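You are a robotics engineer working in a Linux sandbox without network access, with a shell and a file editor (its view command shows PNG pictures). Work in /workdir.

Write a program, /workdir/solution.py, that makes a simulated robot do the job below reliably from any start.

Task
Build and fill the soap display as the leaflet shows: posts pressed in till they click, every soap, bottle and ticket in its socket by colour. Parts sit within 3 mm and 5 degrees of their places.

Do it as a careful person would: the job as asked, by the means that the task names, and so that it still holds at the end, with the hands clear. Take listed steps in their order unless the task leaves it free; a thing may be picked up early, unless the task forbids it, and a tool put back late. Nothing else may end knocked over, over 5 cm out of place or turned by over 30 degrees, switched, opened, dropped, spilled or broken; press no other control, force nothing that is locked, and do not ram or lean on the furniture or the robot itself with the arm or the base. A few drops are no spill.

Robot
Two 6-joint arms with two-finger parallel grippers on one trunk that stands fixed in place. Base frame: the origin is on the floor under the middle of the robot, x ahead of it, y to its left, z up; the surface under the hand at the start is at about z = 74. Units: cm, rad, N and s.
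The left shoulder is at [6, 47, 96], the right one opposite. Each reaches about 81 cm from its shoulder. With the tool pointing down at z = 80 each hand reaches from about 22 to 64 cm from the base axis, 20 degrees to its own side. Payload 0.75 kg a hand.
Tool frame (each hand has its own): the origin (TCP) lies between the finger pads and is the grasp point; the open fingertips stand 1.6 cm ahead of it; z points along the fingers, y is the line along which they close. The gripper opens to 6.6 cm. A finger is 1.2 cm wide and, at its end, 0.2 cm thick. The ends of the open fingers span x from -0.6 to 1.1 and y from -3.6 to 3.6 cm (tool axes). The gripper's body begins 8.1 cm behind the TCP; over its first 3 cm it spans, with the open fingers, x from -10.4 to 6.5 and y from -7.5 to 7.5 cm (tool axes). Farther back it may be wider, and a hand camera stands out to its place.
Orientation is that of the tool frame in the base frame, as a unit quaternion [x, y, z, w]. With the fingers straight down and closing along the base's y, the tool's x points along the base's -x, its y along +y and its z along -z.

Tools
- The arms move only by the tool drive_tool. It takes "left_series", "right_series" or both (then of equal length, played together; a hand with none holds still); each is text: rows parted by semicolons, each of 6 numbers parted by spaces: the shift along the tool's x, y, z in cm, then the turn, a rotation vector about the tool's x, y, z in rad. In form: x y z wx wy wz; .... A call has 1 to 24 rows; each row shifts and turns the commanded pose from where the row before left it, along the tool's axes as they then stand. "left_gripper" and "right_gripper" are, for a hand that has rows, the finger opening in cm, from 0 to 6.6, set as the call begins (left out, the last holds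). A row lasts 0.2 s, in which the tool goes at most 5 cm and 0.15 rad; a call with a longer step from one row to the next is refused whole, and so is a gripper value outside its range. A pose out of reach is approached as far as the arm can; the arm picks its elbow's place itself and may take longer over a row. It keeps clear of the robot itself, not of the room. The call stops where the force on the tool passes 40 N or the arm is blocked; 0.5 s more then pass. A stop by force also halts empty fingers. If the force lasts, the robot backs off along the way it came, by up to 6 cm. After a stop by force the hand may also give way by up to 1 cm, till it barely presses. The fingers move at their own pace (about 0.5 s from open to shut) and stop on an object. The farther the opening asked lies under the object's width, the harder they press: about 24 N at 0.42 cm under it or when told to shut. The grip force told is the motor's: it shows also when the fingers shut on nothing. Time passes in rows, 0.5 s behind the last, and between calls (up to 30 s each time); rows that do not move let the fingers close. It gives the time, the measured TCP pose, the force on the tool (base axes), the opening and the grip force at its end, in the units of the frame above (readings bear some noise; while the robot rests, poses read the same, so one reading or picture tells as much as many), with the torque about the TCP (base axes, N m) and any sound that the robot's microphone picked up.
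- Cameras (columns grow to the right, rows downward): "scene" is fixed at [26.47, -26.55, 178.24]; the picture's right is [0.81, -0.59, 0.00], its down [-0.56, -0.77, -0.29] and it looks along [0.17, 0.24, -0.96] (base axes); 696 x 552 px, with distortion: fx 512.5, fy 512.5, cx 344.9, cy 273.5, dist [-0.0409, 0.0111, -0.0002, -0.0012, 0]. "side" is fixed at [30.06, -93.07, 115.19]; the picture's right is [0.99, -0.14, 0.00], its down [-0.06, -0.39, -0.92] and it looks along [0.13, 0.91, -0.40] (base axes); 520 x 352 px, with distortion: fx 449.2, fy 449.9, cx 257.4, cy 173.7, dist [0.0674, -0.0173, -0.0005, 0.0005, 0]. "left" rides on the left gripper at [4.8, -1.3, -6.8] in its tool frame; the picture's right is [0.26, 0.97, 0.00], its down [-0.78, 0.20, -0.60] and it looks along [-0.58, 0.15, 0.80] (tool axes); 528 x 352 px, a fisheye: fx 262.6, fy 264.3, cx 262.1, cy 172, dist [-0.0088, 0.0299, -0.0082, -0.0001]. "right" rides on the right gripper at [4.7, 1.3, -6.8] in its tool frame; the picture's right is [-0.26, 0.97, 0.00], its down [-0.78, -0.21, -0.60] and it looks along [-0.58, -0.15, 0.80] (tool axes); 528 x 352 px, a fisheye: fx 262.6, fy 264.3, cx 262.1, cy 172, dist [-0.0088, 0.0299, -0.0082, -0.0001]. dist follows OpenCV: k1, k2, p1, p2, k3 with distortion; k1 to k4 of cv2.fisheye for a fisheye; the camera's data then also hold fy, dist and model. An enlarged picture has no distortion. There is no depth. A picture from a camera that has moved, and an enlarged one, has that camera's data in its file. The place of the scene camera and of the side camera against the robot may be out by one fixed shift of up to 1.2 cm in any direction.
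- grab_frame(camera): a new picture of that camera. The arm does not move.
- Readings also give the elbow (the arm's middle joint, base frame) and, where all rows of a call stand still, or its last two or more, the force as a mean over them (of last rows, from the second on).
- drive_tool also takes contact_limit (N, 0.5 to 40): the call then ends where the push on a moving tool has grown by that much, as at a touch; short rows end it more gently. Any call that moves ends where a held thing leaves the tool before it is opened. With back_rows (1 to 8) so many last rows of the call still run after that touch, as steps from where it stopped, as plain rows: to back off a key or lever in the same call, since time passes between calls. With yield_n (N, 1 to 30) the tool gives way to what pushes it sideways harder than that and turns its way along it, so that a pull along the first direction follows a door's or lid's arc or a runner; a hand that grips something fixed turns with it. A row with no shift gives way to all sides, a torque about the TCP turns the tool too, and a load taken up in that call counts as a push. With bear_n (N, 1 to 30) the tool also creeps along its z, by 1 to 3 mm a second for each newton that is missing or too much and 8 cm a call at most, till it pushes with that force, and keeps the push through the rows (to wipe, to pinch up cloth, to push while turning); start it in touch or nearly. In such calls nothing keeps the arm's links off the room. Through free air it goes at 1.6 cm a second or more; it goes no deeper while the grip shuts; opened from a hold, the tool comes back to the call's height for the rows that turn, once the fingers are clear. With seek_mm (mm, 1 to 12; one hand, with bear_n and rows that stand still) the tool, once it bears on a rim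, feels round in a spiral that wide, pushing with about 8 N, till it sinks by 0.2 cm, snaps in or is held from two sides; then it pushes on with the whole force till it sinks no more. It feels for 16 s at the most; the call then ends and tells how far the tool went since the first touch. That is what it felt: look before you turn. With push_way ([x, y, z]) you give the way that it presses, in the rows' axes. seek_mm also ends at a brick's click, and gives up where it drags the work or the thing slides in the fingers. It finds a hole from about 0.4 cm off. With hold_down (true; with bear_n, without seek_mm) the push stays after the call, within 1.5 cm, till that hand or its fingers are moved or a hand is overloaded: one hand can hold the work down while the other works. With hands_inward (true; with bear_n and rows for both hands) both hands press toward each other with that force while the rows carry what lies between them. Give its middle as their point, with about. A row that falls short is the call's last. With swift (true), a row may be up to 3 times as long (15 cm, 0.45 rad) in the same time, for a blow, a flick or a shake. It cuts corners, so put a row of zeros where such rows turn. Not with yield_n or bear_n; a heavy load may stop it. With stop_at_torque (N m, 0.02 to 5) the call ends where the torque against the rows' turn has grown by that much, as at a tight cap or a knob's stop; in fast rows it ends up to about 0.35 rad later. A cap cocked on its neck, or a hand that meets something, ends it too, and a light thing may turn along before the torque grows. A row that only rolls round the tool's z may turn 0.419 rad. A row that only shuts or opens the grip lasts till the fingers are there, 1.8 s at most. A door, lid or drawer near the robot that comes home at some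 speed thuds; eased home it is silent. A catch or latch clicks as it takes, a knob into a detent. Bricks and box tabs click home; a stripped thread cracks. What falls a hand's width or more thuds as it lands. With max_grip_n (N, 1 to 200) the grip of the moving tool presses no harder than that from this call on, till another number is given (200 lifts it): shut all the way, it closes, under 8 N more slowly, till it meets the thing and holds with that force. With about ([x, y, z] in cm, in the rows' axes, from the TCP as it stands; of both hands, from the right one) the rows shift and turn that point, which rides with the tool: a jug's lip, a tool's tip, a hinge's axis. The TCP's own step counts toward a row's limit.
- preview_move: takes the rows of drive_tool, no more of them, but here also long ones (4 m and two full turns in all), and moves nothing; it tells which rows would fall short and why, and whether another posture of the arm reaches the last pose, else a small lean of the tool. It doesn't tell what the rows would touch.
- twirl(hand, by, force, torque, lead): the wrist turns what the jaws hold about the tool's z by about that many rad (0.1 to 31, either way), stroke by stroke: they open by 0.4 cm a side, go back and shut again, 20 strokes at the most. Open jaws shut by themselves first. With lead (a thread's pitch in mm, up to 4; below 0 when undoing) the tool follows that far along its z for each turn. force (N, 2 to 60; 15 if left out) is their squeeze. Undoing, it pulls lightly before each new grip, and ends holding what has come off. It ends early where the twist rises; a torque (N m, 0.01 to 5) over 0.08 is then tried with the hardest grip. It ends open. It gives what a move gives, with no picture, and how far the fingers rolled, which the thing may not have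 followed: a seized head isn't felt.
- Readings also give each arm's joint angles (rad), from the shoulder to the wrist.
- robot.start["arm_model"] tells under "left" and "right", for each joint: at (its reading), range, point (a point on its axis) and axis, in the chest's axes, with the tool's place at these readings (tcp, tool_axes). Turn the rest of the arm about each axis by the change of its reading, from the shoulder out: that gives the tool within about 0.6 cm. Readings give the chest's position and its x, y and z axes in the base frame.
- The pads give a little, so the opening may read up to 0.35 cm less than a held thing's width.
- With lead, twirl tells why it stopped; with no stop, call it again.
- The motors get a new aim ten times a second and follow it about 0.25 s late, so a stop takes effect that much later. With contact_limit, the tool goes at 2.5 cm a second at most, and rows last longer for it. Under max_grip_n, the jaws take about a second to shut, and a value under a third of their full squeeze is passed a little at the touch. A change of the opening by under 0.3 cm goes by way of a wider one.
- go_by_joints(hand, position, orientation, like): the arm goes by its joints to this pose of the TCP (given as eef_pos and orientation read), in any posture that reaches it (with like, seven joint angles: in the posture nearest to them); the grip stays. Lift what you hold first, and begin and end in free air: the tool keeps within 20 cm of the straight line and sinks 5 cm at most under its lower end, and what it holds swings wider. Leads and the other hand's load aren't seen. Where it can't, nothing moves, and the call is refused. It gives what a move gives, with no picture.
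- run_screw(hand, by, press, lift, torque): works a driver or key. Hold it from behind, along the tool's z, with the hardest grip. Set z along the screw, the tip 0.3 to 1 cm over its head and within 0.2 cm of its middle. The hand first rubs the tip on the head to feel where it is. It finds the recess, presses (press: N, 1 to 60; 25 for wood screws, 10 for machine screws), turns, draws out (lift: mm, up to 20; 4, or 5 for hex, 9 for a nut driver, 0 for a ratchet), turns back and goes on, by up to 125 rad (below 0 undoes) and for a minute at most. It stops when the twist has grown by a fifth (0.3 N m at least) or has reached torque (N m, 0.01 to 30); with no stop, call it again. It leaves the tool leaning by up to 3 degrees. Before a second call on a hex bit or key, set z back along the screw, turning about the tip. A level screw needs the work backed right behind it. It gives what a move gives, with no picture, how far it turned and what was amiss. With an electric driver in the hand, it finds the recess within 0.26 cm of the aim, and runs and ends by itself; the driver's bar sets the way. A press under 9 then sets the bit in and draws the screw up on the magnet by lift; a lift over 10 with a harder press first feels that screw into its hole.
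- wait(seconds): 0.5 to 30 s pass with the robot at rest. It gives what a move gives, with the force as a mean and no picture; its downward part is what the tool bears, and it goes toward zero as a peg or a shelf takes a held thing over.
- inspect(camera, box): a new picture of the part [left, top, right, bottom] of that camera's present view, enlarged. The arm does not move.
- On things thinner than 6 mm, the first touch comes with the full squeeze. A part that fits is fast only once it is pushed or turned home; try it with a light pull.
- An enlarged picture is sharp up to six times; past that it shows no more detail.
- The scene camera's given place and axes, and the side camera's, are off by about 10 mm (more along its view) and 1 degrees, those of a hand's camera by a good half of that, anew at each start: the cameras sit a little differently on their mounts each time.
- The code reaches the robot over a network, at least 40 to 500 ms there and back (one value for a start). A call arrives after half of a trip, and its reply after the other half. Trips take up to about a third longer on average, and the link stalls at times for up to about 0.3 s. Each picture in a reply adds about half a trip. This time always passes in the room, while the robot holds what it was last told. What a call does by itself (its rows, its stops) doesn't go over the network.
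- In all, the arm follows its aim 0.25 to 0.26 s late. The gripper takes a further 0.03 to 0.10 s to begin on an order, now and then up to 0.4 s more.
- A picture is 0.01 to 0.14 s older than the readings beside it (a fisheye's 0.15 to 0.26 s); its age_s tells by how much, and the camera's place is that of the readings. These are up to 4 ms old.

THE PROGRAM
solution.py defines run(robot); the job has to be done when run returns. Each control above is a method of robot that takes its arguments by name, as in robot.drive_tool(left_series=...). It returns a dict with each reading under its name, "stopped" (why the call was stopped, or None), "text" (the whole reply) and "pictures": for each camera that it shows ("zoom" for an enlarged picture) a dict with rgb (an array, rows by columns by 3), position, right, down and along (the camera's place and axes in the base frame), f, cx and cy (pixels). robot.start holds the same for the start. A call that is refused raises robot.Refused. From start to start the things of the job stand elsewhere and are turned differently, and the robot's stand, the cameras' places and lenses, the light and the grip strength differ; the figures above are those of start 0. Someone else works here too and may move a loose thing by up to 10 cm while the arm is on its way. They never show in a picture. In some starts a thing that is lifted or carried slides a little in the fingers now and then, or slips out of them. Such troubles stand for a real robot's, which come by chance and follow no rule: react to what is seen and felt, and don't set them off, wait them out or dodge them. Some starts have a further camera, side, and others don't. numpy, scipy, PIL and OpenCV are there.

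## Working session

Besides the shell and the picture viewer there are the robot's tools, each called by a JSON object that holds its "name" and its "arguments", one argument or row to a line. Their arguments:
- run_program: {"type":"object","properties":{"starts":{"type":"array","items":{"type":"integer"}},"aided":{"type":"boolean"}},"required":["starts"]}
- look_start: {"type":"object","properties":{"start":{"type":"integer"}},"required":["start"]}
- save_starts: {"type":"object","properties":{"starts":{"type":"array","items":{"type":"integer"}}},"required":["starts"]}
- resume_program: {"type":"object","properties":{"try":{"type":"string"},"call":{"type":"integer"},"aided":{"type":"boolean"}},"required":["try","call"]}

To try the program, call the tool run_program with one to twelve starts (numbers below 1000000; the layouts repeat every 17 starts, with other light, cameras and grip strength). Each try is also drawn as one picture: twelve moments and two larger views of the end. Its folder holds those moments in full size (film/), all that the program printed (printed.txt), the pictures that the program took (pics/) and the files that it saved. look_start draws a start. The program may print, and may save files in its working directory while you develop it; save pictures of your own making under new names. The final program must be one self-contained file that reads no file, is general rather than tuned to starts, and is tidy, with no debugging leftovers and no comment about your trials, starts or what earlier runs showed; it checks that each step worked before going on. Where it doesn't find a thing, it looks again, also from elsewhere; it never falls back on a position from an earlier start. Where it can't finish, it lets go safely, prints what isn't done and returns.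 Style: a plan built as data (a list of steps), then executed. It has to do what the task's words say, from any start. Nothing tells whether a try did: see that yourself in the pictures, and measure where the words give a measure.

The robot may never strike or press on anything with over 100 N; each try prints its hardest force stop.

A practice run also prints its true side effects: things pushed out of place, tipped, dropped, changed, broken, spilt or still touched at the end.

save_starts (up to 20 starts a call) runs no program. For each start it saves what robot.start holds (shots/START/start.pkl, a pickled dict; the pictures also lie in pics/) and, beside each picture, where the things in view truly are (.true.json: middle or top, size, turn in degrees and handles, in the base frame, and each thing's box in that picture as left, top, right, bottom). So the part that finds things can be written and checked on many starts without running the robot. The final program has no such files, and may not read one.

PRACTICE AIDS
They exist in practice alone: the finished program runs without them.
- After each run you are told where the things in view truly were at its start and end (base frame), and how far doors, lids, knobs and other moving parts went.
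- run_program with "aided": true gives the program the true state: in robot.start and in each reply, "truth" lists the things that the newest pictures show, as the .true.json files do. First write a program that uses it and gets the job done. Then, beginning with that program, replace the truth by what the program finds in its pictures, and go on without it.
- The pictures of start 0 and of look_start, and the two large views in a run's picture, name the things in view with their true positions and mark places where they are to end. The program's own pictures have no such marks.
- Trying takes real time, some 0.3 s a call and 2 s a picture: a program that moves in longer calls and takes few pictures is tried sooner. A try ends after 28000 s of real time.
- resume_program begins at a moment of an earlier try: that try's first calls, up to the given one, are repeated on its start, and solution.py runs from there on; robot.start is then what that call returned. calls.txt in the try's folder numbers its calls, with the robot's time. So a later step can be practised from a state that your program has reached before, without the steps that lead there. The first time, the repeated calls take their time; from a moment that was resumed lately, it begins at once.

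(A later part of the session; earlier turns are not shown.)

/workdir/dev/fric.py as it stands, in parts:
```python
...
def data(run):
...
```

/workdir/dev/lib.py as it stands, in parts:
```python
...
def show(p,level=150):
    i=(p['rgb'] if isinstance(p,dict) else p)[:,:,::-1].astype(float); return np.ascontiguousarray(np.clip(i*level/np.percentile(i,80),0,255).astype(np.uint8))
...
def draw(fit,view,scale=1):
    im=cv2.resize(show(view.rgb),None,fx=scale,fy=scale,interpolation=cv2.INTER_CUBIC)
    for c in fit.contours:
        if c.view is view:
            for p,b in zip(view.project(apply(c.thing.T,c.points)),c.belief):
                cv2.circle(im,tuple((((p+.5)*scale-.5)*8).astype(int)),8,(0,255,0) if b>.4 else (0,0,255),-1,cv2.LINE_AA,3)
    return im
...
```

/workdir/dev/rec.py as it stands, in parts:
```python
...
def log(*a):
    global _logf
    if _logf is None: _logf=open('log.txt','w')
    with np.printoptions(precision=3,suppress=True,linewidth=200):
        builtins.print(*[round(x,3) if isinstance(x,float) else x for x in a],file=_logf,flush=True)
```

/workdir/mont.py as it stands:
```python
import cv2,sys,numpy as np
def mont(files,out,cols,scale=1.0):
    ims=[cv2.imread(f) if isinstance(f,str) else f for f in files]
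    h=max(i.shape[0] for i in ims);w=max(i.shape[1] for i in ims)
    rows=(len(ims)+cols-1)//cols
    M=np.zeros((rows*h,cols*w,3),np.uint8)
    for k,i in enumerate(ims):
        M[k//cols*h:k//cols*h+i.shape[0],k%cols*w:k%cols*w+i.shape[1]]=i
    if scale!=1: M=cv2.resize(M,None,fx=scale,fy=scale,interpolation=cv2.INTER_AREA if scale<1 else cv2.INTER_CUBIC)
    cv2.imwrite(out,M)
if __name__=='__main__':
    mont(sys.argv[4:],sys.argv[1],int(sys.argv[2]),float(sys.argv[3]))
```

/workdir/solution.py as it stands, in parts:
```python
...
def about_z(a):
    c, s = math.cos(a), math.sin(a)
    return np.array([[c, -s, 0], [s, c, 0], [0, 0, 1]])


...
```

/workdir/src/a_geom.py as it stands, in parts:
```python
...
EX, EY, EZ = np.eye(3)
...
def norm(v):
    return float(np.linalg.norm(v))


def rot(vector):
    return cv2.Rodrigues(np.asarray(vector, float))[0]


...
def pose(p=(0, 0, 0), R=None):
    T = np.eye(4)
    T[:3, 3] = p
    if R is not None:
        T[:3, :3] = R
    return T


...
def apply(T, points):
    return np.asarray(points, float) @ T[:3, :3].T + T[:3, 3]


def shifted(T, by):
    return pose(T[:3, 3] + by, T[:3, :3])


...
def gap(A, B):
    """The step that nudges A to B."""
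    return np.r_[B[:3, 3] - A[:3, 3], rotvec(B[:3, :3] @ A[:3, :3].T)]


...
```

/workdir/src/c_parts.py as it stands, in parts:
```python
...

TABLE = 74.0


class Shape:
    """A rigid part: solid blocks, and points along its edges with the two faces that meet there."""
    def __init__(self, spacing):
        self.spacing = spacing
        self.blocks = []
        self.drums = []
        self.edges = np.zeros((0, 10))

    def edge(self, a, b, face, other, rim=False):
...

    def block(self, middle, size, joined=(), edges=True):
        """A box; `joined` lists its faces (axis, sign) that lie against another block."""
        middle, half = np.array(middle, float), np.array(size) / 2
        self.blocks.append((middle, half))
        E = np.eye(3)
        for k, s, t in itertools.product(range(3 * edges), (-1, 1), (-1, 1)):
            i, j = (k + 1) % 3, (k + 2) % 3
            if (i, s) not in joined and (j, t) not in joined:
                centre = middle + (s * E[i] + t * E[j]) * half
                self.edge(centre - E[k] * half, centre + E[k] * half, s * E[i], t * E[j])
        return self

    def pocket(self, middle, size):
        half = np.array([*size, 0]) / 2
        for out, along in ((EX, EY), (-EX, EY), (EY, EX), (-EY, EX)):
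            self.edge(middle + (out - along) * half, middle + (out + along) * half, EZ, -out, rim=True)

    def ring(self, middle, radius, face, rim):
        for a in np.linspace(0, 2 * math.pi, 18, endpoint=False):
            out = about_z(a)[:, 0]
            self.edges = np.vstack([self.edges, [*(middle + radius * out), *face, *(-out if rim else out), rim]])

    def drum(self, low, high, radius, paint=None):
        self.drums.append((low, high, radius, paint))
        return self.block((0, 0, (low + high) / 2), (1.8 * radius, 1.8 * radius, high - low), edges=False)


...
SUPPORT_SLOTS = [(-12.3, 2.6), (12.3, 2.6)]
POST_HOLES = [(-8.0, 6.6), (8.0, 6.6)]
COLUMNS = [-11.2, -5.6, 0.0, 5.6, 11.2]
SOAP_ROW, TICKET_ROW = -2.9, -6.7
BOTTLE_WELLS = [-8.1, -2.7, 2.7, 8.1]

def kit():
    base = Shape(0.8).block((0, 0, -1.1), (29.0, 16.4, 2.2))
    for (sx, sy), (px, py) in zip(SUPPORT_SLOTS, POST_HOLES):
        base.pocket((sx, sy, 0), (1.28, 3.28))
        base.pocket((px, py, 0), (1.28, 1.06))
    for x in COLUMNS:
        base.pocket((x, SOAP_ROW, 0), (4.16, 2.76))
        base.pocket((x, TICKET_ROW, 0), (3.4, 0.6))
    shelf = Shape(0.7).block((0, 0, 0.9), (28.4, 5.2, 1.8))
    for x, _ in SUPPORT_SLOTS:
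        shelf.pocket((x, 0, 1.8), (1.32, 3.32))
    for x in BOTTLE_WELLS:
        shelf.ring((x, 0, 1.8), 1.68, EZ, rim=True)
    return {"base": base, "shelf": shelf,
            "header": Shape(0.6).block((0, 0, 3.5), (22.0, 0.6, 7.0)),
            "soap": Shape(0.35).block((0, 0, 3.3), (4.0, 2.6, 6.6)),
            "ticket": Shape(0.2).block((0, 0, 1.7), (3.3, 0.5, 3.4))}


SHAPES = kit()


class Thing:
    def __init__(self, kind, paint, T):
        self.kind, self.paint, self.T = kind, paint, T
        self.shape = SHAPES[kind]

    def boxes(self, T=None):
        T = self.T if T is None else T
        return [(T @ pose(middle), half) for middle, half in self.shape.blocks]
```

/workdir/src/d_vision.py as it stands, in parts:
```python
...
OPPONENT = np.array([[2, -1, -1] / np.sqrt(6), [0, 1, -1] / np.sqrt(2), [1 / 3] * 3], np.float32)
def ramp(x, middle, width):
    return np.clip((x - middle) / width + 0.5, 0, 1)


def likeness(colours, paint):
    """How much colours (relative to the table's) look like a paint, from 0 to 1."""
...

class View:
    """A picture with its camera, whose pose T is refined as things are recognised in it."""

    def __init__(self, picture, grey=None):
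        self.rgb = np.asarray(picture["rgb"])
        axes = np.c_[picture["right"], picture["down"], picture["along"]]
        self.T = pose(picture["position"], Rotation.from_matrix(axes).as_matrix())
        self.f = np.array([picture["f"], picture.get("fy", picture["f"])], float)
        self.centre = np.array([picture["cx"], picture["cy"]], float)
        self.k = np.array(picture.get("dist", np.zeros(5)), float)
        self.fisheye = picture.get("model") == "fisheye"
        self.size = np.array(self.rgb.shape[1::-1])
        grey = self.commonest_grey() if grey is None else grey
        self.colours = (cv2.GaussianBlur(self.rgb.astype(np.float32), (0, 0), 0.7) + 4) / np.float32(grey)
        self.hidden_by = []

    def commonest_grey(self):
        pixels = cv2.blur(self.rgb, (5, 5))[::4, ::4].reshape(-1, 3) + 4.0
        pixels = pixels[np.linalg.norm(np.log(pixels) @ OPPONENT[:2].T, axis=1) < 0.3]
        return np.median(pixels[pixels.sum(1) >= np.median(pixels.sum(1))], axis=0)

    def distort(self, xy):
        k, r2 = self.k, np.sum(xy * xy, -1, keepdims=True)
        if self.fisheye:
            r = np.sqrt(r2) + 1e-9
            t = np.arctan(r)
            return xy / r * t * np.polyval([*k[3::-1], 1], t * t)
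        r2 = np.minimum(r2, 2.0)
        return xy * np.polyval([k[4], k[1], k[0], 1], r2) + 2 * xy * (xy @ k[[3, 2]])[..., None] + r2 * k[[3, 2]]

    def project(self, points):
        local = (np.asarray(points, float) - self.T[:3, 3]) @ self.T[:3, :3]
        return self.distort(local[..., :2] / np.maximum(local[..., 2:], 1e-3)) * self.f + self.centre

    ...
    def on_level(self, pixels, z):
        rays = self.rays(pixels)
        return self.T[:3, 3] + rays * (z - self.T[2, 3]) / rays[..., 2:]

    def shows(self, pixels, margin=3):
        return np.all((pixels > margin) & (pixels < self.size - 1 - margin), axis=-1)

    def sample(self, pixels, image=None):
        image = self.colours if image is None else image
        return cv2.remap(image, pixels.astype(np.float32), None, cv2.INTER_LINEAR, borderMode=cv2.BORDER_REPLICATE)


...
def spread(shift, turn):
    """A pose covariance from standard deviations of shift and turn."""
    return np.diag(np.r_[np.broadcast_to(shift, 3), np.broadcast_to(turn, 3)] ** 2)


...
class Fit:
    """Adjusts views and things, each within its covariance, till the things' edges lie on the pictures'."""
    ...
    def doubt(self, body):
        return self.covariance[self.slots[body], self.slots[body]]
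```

View /workdir/v/a.png

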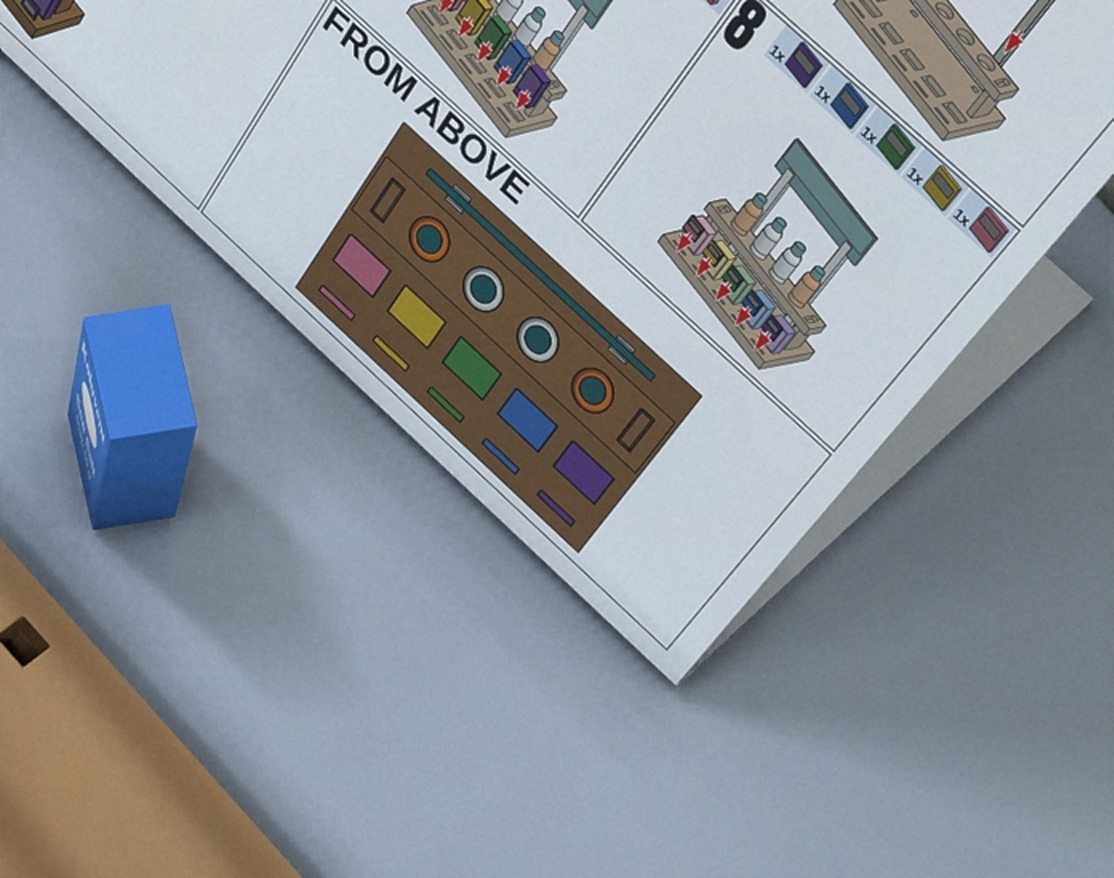

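View /workdir/v/b.png

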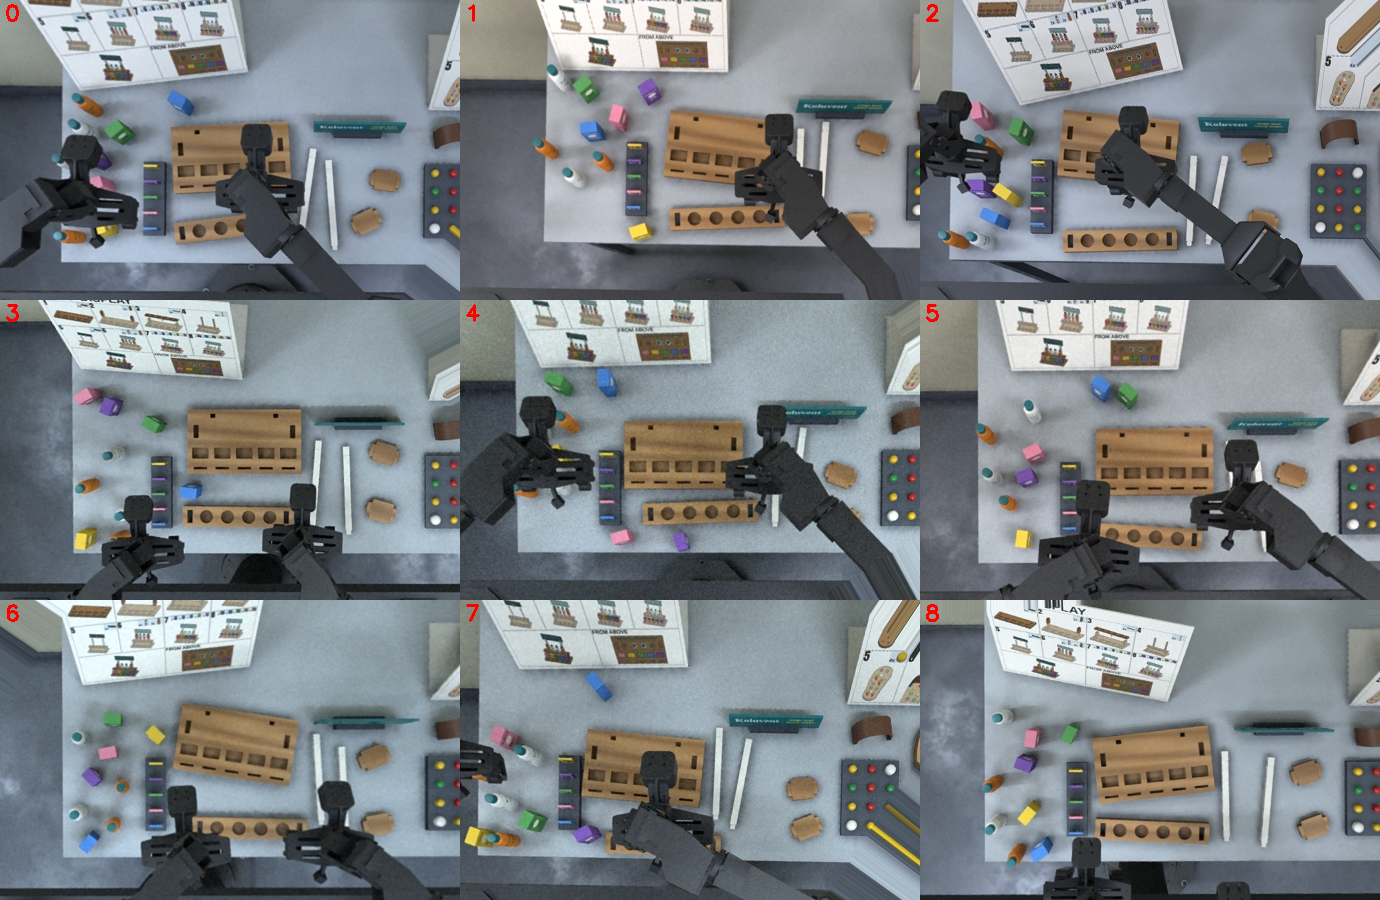

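View /workdir/v/c.png

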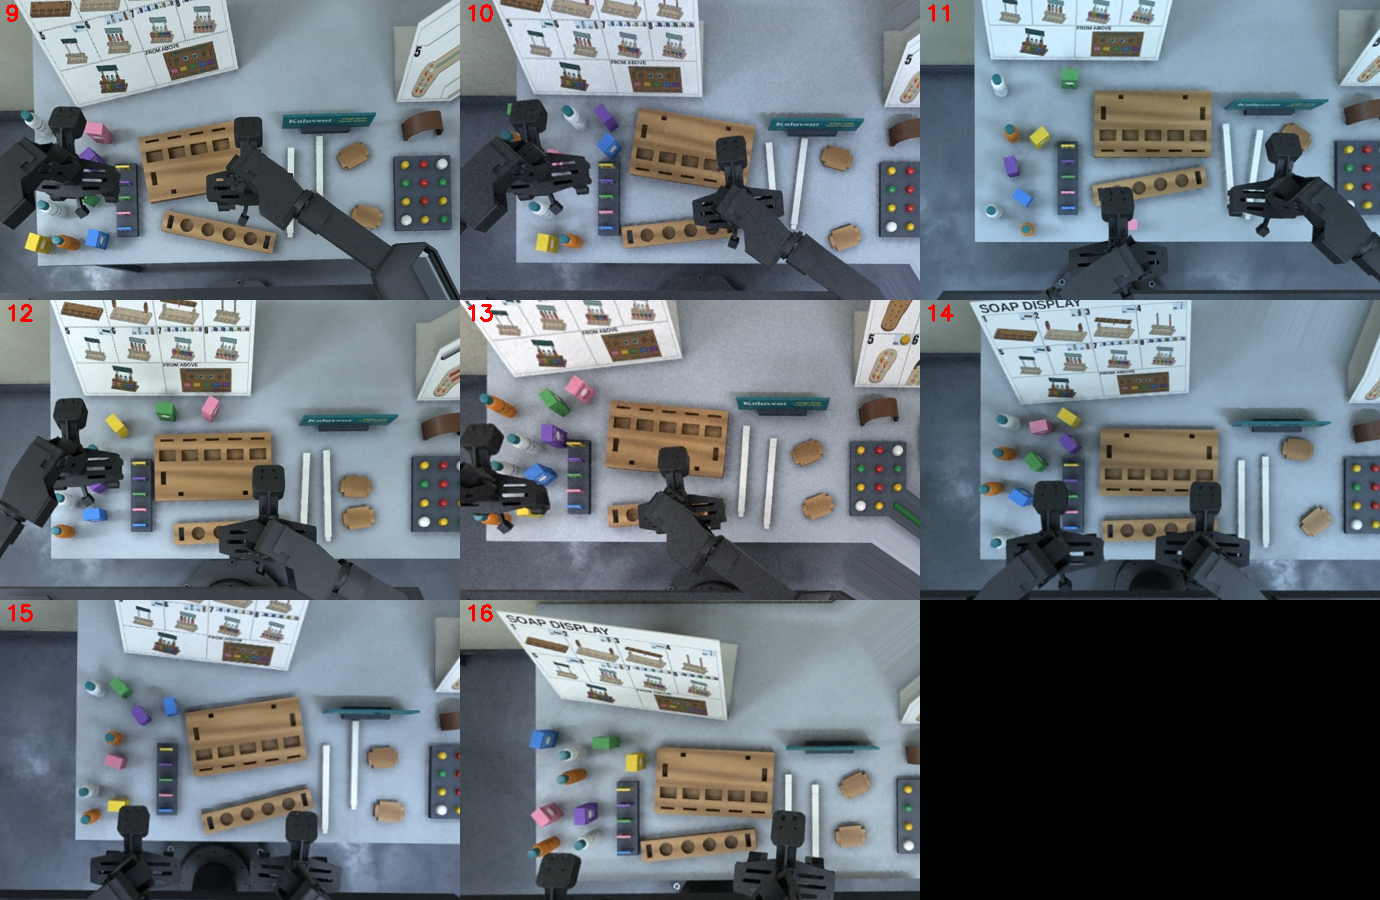

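```bash
cd /workdir && python3 - <<'E'
s=open('src/c_parts.py').read()
i=s.index('def kit():')
s=s[:i]+'''def kit():
    base = Shape(0.8).block((0, 0, -1.1), (29.0, 16.4, 2.2))
    for (sx, sy), (px, py) in zip(SUPPORT_SLOTS, POST_HOLES):
        base.pocket((sx, sy, 0), (1.28, 3.28))
        base.pocket((px, py, 0), (1.28, 1.06))
    for x in COLUMNS:
        base.pocket((x, SOAP_ROW, 0), (4.16, 2.76))
        base.pocket((x, TICKET_ROW, 0), (3.4, 0.6))
    shelf = Shape(0.7).block((0, 0, 0.9), (28.4, 5.2, 1.8))
    for x, _ in SUPPORT_SLOTS:
        shelf.pocket((x, 0, 1.8), (1.32, 3.32))
    for x in BOTTLE_WELLS:
        shelf.ring((x, 0, 1.8), 1.68, EZ, rim=True)
    support = Shape(0.3).block((0, 0, 2.75), (1.2, 5.2, 5.5))
    support.block((0, 0, -0.6), (1.2, 3.2, 1.2), joined=[(2, 1)]).block((0, 0, 6.0), (1.2, 3.2, 1.0), joined=[(2, -1)])
    support.erase((0, 0, 2.75), (2.0, 3.2, 5.6))
    post = Shape(0.4).block((0, 0, 9.65), (1.6, 1.4, 19.3)).block((0, 0, -0.6), (1.2, 1.0, 1.2), joined=[(2, 1)])
    post.erase((0, 0, 19.3), (2.0, 2.0, 0.1))
    for y in (-0.525, 0.525):
        post.block((0, y, 20.4), (1.6, 0.35, 2.2), joined=[(2, -1)])
    bottle = Shape(0.3).drum(0, 6.6, 1.6).drum(7.3, 9.2, 1.05, "teal")
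    bottle.ring((0, 0, 9.2), 1.05, EZ, rim=False)
    leaflet = Shape(1.5).block((0, 0.1, 14.85), (42.0, 0.2, 29.7))
    return {"base": base, "shelf": shelf, "support": support, "post": post, "bottle": bottle, "leaflet": leaflet,
            "header": Shape(0.6).block((0, 0, 3.5), (22.0, 0.6, 7.0)),
            "soap": Shape(0.35).block((0, 0, 3.3), (4.0, 2.6, 6.6)),
            "ticket": Shape(0.2).block((0, 0, 1.7), (3.3, 0.5, 3.4)),
            "rack": Shape(0.8).block((0, 0, 0.7), (18.4, 5.2, 1.4)),
            "stand": Shape(0.8).block((0, 0, 1.0), (12.0, 3.2, 2.0))}


SHAPES = kit()


class Thing:
    def __init__(self, kind, paint, T=None):
        self.kind, self.paint, self.T = kind, paint, T
        self.shape = SHAPES[kind]

    def __repr__(self):
        return f"{self.paint} {self.kind}"

    def boxes(self, T=None):
        T = self.T if T is None else T
        return [(T @ pose(middle), half) for middle, half in self.shape.blocks]

    def middle(self):
        return apply(self.T, self.shape.blocks[0][0])

    def resting(self, R, xy, level=TABLE):
        """The pose in which it lies, turned by R, with its middle over xy."""
        lowest = min((points @ R[2]).min() for points, _ in self.shape.hulls)
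        return pose([*(xy[:2] - R[:2] @ self.shape.blocks[0][0]), level - lowest], R)
'''
s=s.replace('''        self.drums = []
''','''        self.drums = []
        self.hulls = []
''')
s=s.replace('''    def block(self, middle, size, joined=(), edges=True):''','''    def block(self, middle, size, joined=()):''')
s=s.replace('''        self.blocks.append((middle, half))
        E = np.eye(3)
        for k, s, t in itertools.product(range(3 * edges), (-1, 1), (-1, 1)):''','''        self.blocks.append((middle, half))
        self.hulls.append((middle + CORNERS * half, None))
        E = np.eye(3)
        for k, s, t in itertools.product(range(3), (-1, 1), (-1, 1)):''')
s=s.replace('''    def pocket(self''','''    def erase(self, middle, size):
        """Drop the edge points where two blocks meet flush."""
        self.edges = self.edges[np.any(np.abs(self.edges[:, :3] - middle) > np.array(size) / 2, axis=1)]

    def pocket(self''')
s=s.replace('''        return self.block((0, 0, (low + high) / 2), (1.8 * radius, 1.8 * radius, high - low), edges=False)
''','''        self.blocks.append((EZ * (low + high) / 2, np.array([0.9 * radius, 0.9 * radius, (high - low) / 2])))
        circle = radius * np.array([about_z(a)[:, 0] for a in np.arange(12) * math.pi / 6])
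        self.hulls.append((np.vstack([circle + low * EZ, circle + high * EZ]), paint))
        return self
''')
s=s.replace('TABLE = 74.0\n','TABLE = 74.0\nCORNERS = np.array(list(itertools.product((-1, 1), repeat=3)), float)\n')
open('src/c_parts.py','w').write(s)
E
cat > src/e_survey.py <<'E'


# ---------------------------------------------------------------- finding things from above

class Overview(View):
    """The fixed camera's pictures joined into one that looks straight down from the same place."""

    SCALE = 9  # pixels to a cm of table
    FAR_LEFT, EXTENT = np.array([115.0, 80.0]), (150, 105)

    def __init__(self, views):
        eye = views[0].T[:3, 3]
        f, centre = self.SCALE * (eye[2] - TABLE), self.SCALE * (self.FAR_LEFT - eye[:2])
        columns, rows = np.meshgrid(*(np.arange(self.SCALE * n) / self.SCALE for n in self.EXTENT))
        points = np.dstack([self.FAR_LEFT[0] - rows, self.FAR_LEFT[1] - columns, np.full(rows.shape, TABLE)])
        rgb = np.zeros((*rows.shape, 3), np.uint8)
        for view in views:
            pixels = view.project(points)
            seen = view.shows(pixels, 1)
            rgb[seen] = view.sample(pixels, view.rgb)[seen]
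        bench = (np.abs(points[..., 0] - 50) < 20) & (np.abs(points[..., 1]) < 35)
        super().__init__({"rgb": rgb, "position": eye, "right": -EY, "down": -EX, "along": -EZ,
                          "f": f, "cx": centre[1], "cy": centre[0]}, commonest_grey(rgb[bench][::7]))
E
python3 - <<'E'
s=open('/workdir/src/d_vision.py').read()
old=s[s.index('    def commonest_grey(self):'):s.index('    def distort')]
s=s.replace(old,'')
s=s.replace("grey = self.commonest_grey() if grey is None else grey","self.grey = commonest_grey(cv2.blur(self.rgb, (5, 5))[::4, ::4]) if grey is None else grey")
s=s.replace("/ np.float32(grey)","/ np.float32(self.grey)")
s=s.replace('''class View:''','''def commonest_grey(pixels):
    pixels = pixels.reshape(-1, 3) + 4.0
    saturation = np.linalg.norm(np.log(pixels) @ OPPONENT[:2].T, axis=1)
    pixels = pixels[saturation <= max(0.3, np.percentile(saturation, 10))]
    return np.median(pixels[pixels.sum(1) >= np.median(pixels.sum(1))], axis=0)


class View:''')
open('/workdir/src/d_vision.py','w').write(s)
E
cat > /tmp/a.py <<'E'
exec(open('/workdir/dev/lib.py').read())
import time
ims=[]
for n in [0,3,6,9,11,16]:
    d=pickle.load(open(f'runs/004_start{n}/data.pkl','rb'))
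    t=time.time()
    o=Overview([View(d[k]) for k in d if k!='truth']);print(time.time()-t,o.grey)
    if n in(0,11):
        ims.append(show(o.rgb))
        L=np.log(o.colours[...,0]);ims.append(cv2.applyColorMap(np.clip(128+L*200,0,255).astype(np.uint8),cv2.COLORMAP_JET))
mont(ims,'v/a.png',2,.6)
E
python3 /tmp/a.py
```

```text
1.4949133396148682 [103. 112. 123.]
1.2754943370819092 [ 91. 100. 106.]
1.18003511428833 [103. 114. 122.]
1.214144229888916 [ 98. 109. 117.]
1.202268123626709 [ 99. 118. 133.]
1.3608415126800537 [105. 115. 123.]
```

View /workdir/v/a.png

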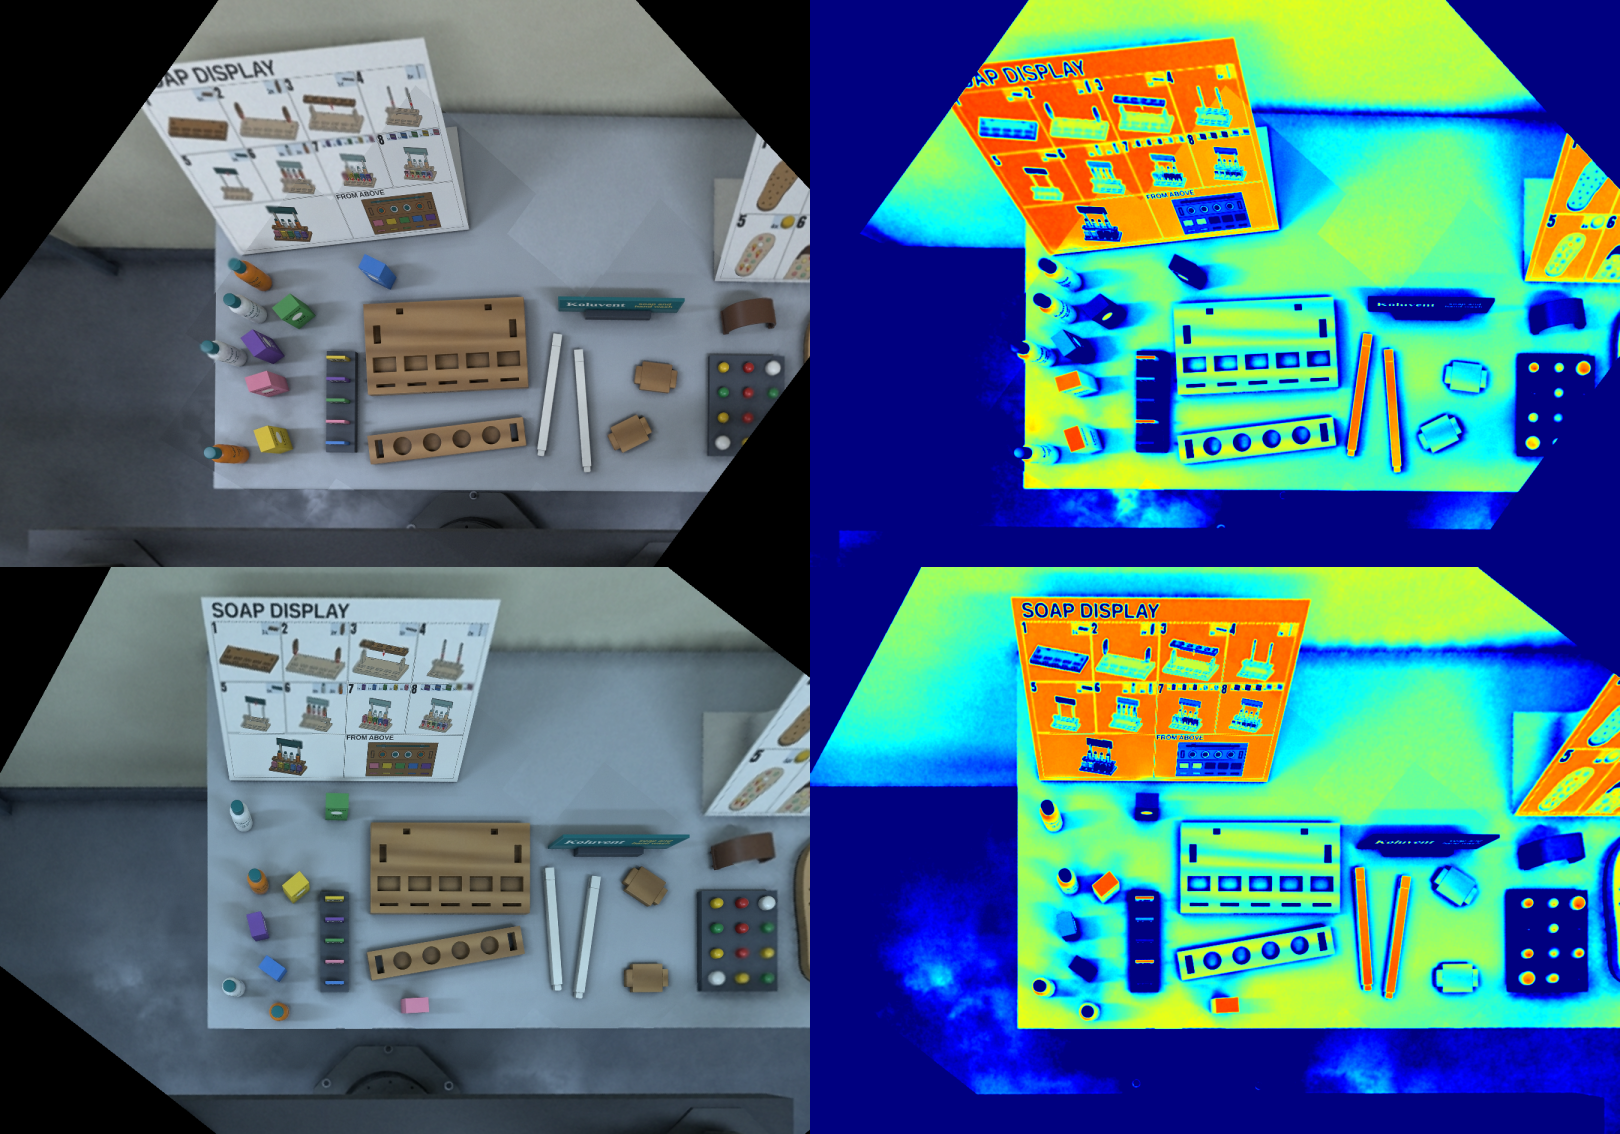

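```bash
cd /workdir && cat > src/e_survey.py <<'E'


# ---------------------------------------------------------------- finding things from above

UPRIGHT, ON_FACE, ON_SIDE, UPTURNED = np.eye(3), rot(EX * math.pi / 2), rot(EY * math.pi / 2), rot(EX * math.pi)


def paint_on(image, view, thing, T, value=None, offset=0, shrink=1):
    """Draw a thing's silhouette; without a value, each of its hulls gets its own number."""
    hulls = [apply(T, points) for points, _ in thing.shape.hulls]
    for i in np.argsort([-norm(hull.mean(0) - view.T[:3, 3]) for hull in hulls]):
        pixels = (view.project(hulls[i]) + 0.5) / shrink - 0.5 - offset
        cv2.fillConvexPoly(image, cv2.convexHull(np.int32(8 * pixels)), int(i + 1) if value is None else value, shift=3)


def disc(radius):
    return cv2.getStructuringElement(cv2.MORPH_ELLIPSE, (2 * int(radius) + 1,) * 2)


class Overview(View):
    """The fixed camera's pictures joined into one that looks straight down from the same place."""

    SCALE = 9  # pixels to a cm of table
    FAR_LEFT, EXTENT = np.array([115.0, 80.0]), (150, 104)

    def __init__(self, views):
        eye = views[0].T[:3, 3]
        f, centre = self.SCALE * (eye[2] - TABLE), self.SCALE * (self.FAR_LEFT - eye[:2])
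        columns, rows = np.meshgrid(*(np.arange(self.SCALE * n) / self.SCALE for n in self.EXTENT))
        self.x, self.y = np.float32(self.FAR_LEFT[0] - rows), np.float32(self.FAR_LEFT[1] - columns)
        points = np.dstack([self.x, self.y, np.full(rows.shape, TABLE)])[1::3, 1::3]
        rgb = np.zeros((*rows.shape, 3), np.uint8)
        for view in views:
            pixels = cv2.resize(view.project(points), None, fx=3, fy=3)
            seen = view.shows(pixels, 1)
            rgb[seen] = view.sample(pixels, view.rgb)[seen]
        self.seen = rgb.any(2)
        middle = (np.abs(self.x - 50) < 20) & (np.abs(self.y) < 35) & self.seen
        super().__init__({"rgb": rgb, "position": eye, "right": -EY, "down": -EX, "along": -EZ,
                          "f": f, "cx": centre[1], "cy": centre[0]}, commonest_grey(rgb[middle][::7]))
        self.maps = {}

    def evidence(self, paint):
        if paint not in self.maps:
            self.maps[paint] = np.float32(likeness(self.colours, paint))
            if paint == "white":
                self.maps[paint] *= ramp(np.log(self.colours[..., 0]), 0.17, 0.3)
        return self.maps[paint]

    def covered(self, things, by=0.2):
        mask = np.zeros(self.seen.shape, np.uint8)
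        for thing in things:
            paint_on(mask, self, thing, thing.T, 1)
        return cv2.dilate(mask, disc(by * self.SCALE)) > 0

    def table_edges(self):
        """The table's near and left edges: the strongest long steps from floor to table."""
        light = np.clip(np.log(self.colours).mean(2), -0.8, -0.1)
        light[~self.seen] = np.nan
        edges = []
        for image, at, low, high in ((light[:, np.abs(self.y[0]) < 35], self.x[:, 0], 13, 40),
                                     (light[np.abs(self.x[:, 0] - 48) < 16].T, self.y[0], 25, 65)):
            step = np.percentile(np.nan_to_num(image[12:] - image[:-12]), 40, axis=1)
            step = np.convolve(step, np.ones(11), "same") * (at[6:-6] > low) * (at[6:-6] < high)
            edges.append(float(at[6 + np.argmax(step)]))
        return edges

    def clutter(self, where):
        """Boxes round whatever else stands in a part of the picture."""
        a, b, light = np.moveaxis(np.log(self.colours) @ OPPONENT.T, -1, 0)
        odd = np.uint8(where & ((np.hypot(a, b) > 0.25) | (light < -0.55) | (light > 0.25)))
        odd = cv2.morphologyEx(cv2.morphologyEx(odd, cv2.MORPH_CLOSE, disc(4)), cv2.MORPH_OPEN, disc(9))
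        boxes = []
        for outline in cv2.findContours(odd, cv2.RETR_EXTERNAL, cv2.CHAIN_APPROX_SIMPLE)[0]:
            middle, size, turn = cv2.minAreaRect(np.float32(self.on_level(outline[:, 0], TABLE + 1)[:, :2]))
            boxes.append((pose([*middle, TABLE + 2.5], about_z(math.radians(turn))), np.array([*size, 5]) / 2))
        return boxes

    def match(self, thing, rests, where, count=3):
        """The best poses (score, T) of a thing's silhouette on its paint, given its ways (R, level) to rest."""
        paints = [paint or thing.paint for _, paint in thing.shape.hulls]
        size = np.sort(2 * thing.shape.blocks[0][1])
        shrink = 6 if size[1] > 20 else 3 if size[2] > 10 and size[1] > 3 else 2 if size[2] > 4 else 1
        maps = {paint: cv2.resize(self.evidence(paint) * where, None, fx=1 / shrink, fy=1 / shrink,
                                  interpolation=cv2.INTER_AREA) for paint in set(paints)}
        blobs = cv2.morphologyEx(np.uint8(self.evidence(paints[-1]) * where > 0.5), cv2.MORPH_CLOSE, disc(3))
        stats = cv2.connectedComponentsWithStats(blobs)[2][1:]
        stats = stats[stats[:, 4] > self.SCALE ** 2 * min(0.3 * size[0] * size[2], 0.06 * size[1] * size[2])]
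        found = []
        for left, top, width, height, _ in stats[np.argsort(-stats[:, 4])[:10]]:
            centre = np.array([left + width / 2, top + height / 2])
            for R, level in rests:
                xy = self.on_level(centre, level + np.abs(R[2]) @ thing.shape.blocks[0][1])
                round_one = thing.shape.drums and R[2, 2] > 0.9
                poses = [thing.resting(about_z(yaw) @ R, xy, level)
                         for yaw in np.arange(0, 0.01 if round_one else 2 * math.pi, 1.1 / min(size[2], 25))]
                found.append(max((self.slide(thing, T, paints, maps, shrink, np.array([width, height]) / 2 + 40)
                                  for T in poses), key=lambda f: f[0]))
        return sorted(found, key=lambda f: -f[0])[:count]

    def slide(self, thing, T, paints, maps, shrink, reach):
        pixels = self.project(apply(T, np.vstack([points for points, _ in thing.shape.hulls]))) / shrink
        corner = np.floor(pixels.min(0)) - 5
        labels = np.zeros(np.int32(pixels.max(0) + 7 - corner)[::-1], np.uint8)
        paint_on(labels, self, thing, T, None, corner, shrink)
        reach = np.int32(reach / shrink)
        score = 0
        for paint, image in maps.items():
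            inside = np.float32(np.isin(labels, [i + 1 for i, p in enumerate(paints) if p == paint]))
            around = cv2.dilate(inside, disc(4)) - inside
            window = cv2.warpAffine(image, np.c_[np.eye(2), reach - corner], tuple(labels.shape[::-1] + 2 * reach),
                                    flags=cv2.INTER_NEAREST)
            share = 1 if len(maps) == 1 else 0.3 if paint == thing.paint else 0.7
            score += share * cv2.matchTemplate(window, inside / (inside.sum() + 1) - around / (around.sum() + 1), cv2.TM_CCORR)
        _, best, _, place = cv2.minMaxLoc(score)
        middle = apply(T, thing.shape.blocks[0][0])
        return best, shifted(T, self.on_level(self.project(middle) + shrink * (place - reach), middle[2]) - middle)
E
cat > /tmp/a.py <<'E'
exec(open('/workdir/dev/lib.py').read())
import time
ims=[]
COL=['pink','yellow','green','blue','purple']
for n in [0,3,6,9,11,16]:
    d=pickle.load(open(f'runs/004_start{n}/data.pkl','rb'))
    t=time.time()
    o=Overview([View(d[k]) for k in d if k!='truth']);near,left=o.table_edges();print(n,near,left)
    L=[('leaflet','white',[(rot(-EX*.52),74)]),('base','wood',[(UPRIGHT,74)]),('shelf','wood',[(UPRIGHT,74)]),('header','teal',[(UPRIGHT,74.4)]),('rack','dark',[(UPRIGHT,74)])]+[('support','wood',[(ON_SIDE,74)])]*2+[('soap',c,[(UPRIGHT,74)]) for c in COL]+[('ticket',c,[(UPRIGHT,74.4)]) for c in COL]+[('bottle',c,[(UPRIGHT,74)]) for c in ['orange']*2+['white']*2]+[('post','white',[(ON_FACE,74)])]*2
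    th=[];sc=[]
    for k,p,r in L:
        x=Thing(k,p);where=o.seen&~o.covered([a for a in th if a.kind!='rack'])&(o.x>near-5)&(o.y<left+15)&((o.x<80)|(k=='leaflet'))
        s,x.T=o.match(x,r,where)[0];th.append(x);sc.append(s)
    print(round(time.time()-t,1),np.round(sc,2))
    free={a:spread([.4,.4,.01],[.001,.001,.08]) for a in th};free[o]=spread([.01,.01,2],[.02,.02,.0001]);free[th[0]]=spread(1,.1);T0=o.T.copy()
    f=Fit([o],th,free,th,reaches=(8,5,3));print(np.round([f.support(a)[0] for a in th],2),gap(T0,o.T),np.sqrt(np.diag(f.doubt(o))),th[0].T[2])
    im=draw(f,o)
    for T,h in o.clutter(o.seen&~o.covered(th,1.5)&(o.x>near+1)&(o.y<left-1)&(o.x<75)):
        cv2.polylines(im,[cv2.convexHull(np.int32(o.project(apply(T,CORNERS*h))))],True,(255,0,255),1)
    ims.append(im[200:900,200:1300])
mont(ims,'v/a.png',2,.7)
E
python3 /tmp/a.py
```

```text
0 30.66666603088379 40.22222137451172
9.8 [0.59 0.96 0.9  0.61 0.72 0.91 0.89 0.88 0.81 0.84 0.85 0.8  0.69 0.44 0.56 0.66 0.54 0.65 0.47 0.43 0.24 0.73 0.7 ]
[0.89 0.32 0.75 0.8  0.4  0.79 0.63 0.94 0.9  0.91 0.85 0.88 0.61 0.2  0.6  0.54 0.6  0.63 0.42 0.7  0.17 0.87 0.87] [ 0.     0.005  0.677 -0.004  0.001  0.   ] [0.01  0.01  0.064 0.001 0.001 0.   ] [-0.011 -0.51   0.86  76.042]
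3 32.88888931274414 37.33333206176758
8.0 [0.53 0.93 0.84 0.56 0.74 0.89 0.88 0.86 0.78 0.84 0.75 0.79 0.59 0.5  0.59 0.52 0.57 0.59 0.54 0.45 0.45 0.74 0.69]
[0.95 0.93 0.65 0.53 0.8  0.77 0.63 0.91 0.93 0.9  0.73 0.87 0.57 0.51 0.59 0.56 0.61 0.63 0.79 0.78 0.85 0.98 0.99] [ 0.001 -0.001  4.209 -0.005 -0.003  0.   ] [0.01  0.01  0.072 0.001 0.001 0.   ] [ 0.023 -0.497  0.868 75.057]
6 30.22222137451172 39.77777862548828
8.0 [0.61 0.96 0.9  0.56 0.73 0.89 0.89 0.89 0.81 0.87 0.87 0.81 0.8  0.88 0.8  0.57 0.85 0.57 0.55 0.51 0.47 0.57 0.53]
[0.54 0.35 0.8  0.49 0.56 0.72 0.73 0.68 0.49 0.8  0.94 0.56 0.73 0.97 0.56 0.65 0.56 0.82 0.53 0.8  0.78 0.88 0.97] [ 0.001 -0.001  0.338  0.001  0.001  0.   ] [0.01  0.01  0.065 0.001 0.001 0.   ] [-0.014 -0.489  0.872 75.318]
9 114.33333587646484 46.77777862548828Traceback (most recent call last):
  File "/tmp/a.py", line 13, in <module>
    s,x.T=o.match(x,r,where)[0];th.append(x);sc.append(s)
          ~~~~~~~~~~~~~~~~~~^^^
IndexError: list index out of range
```

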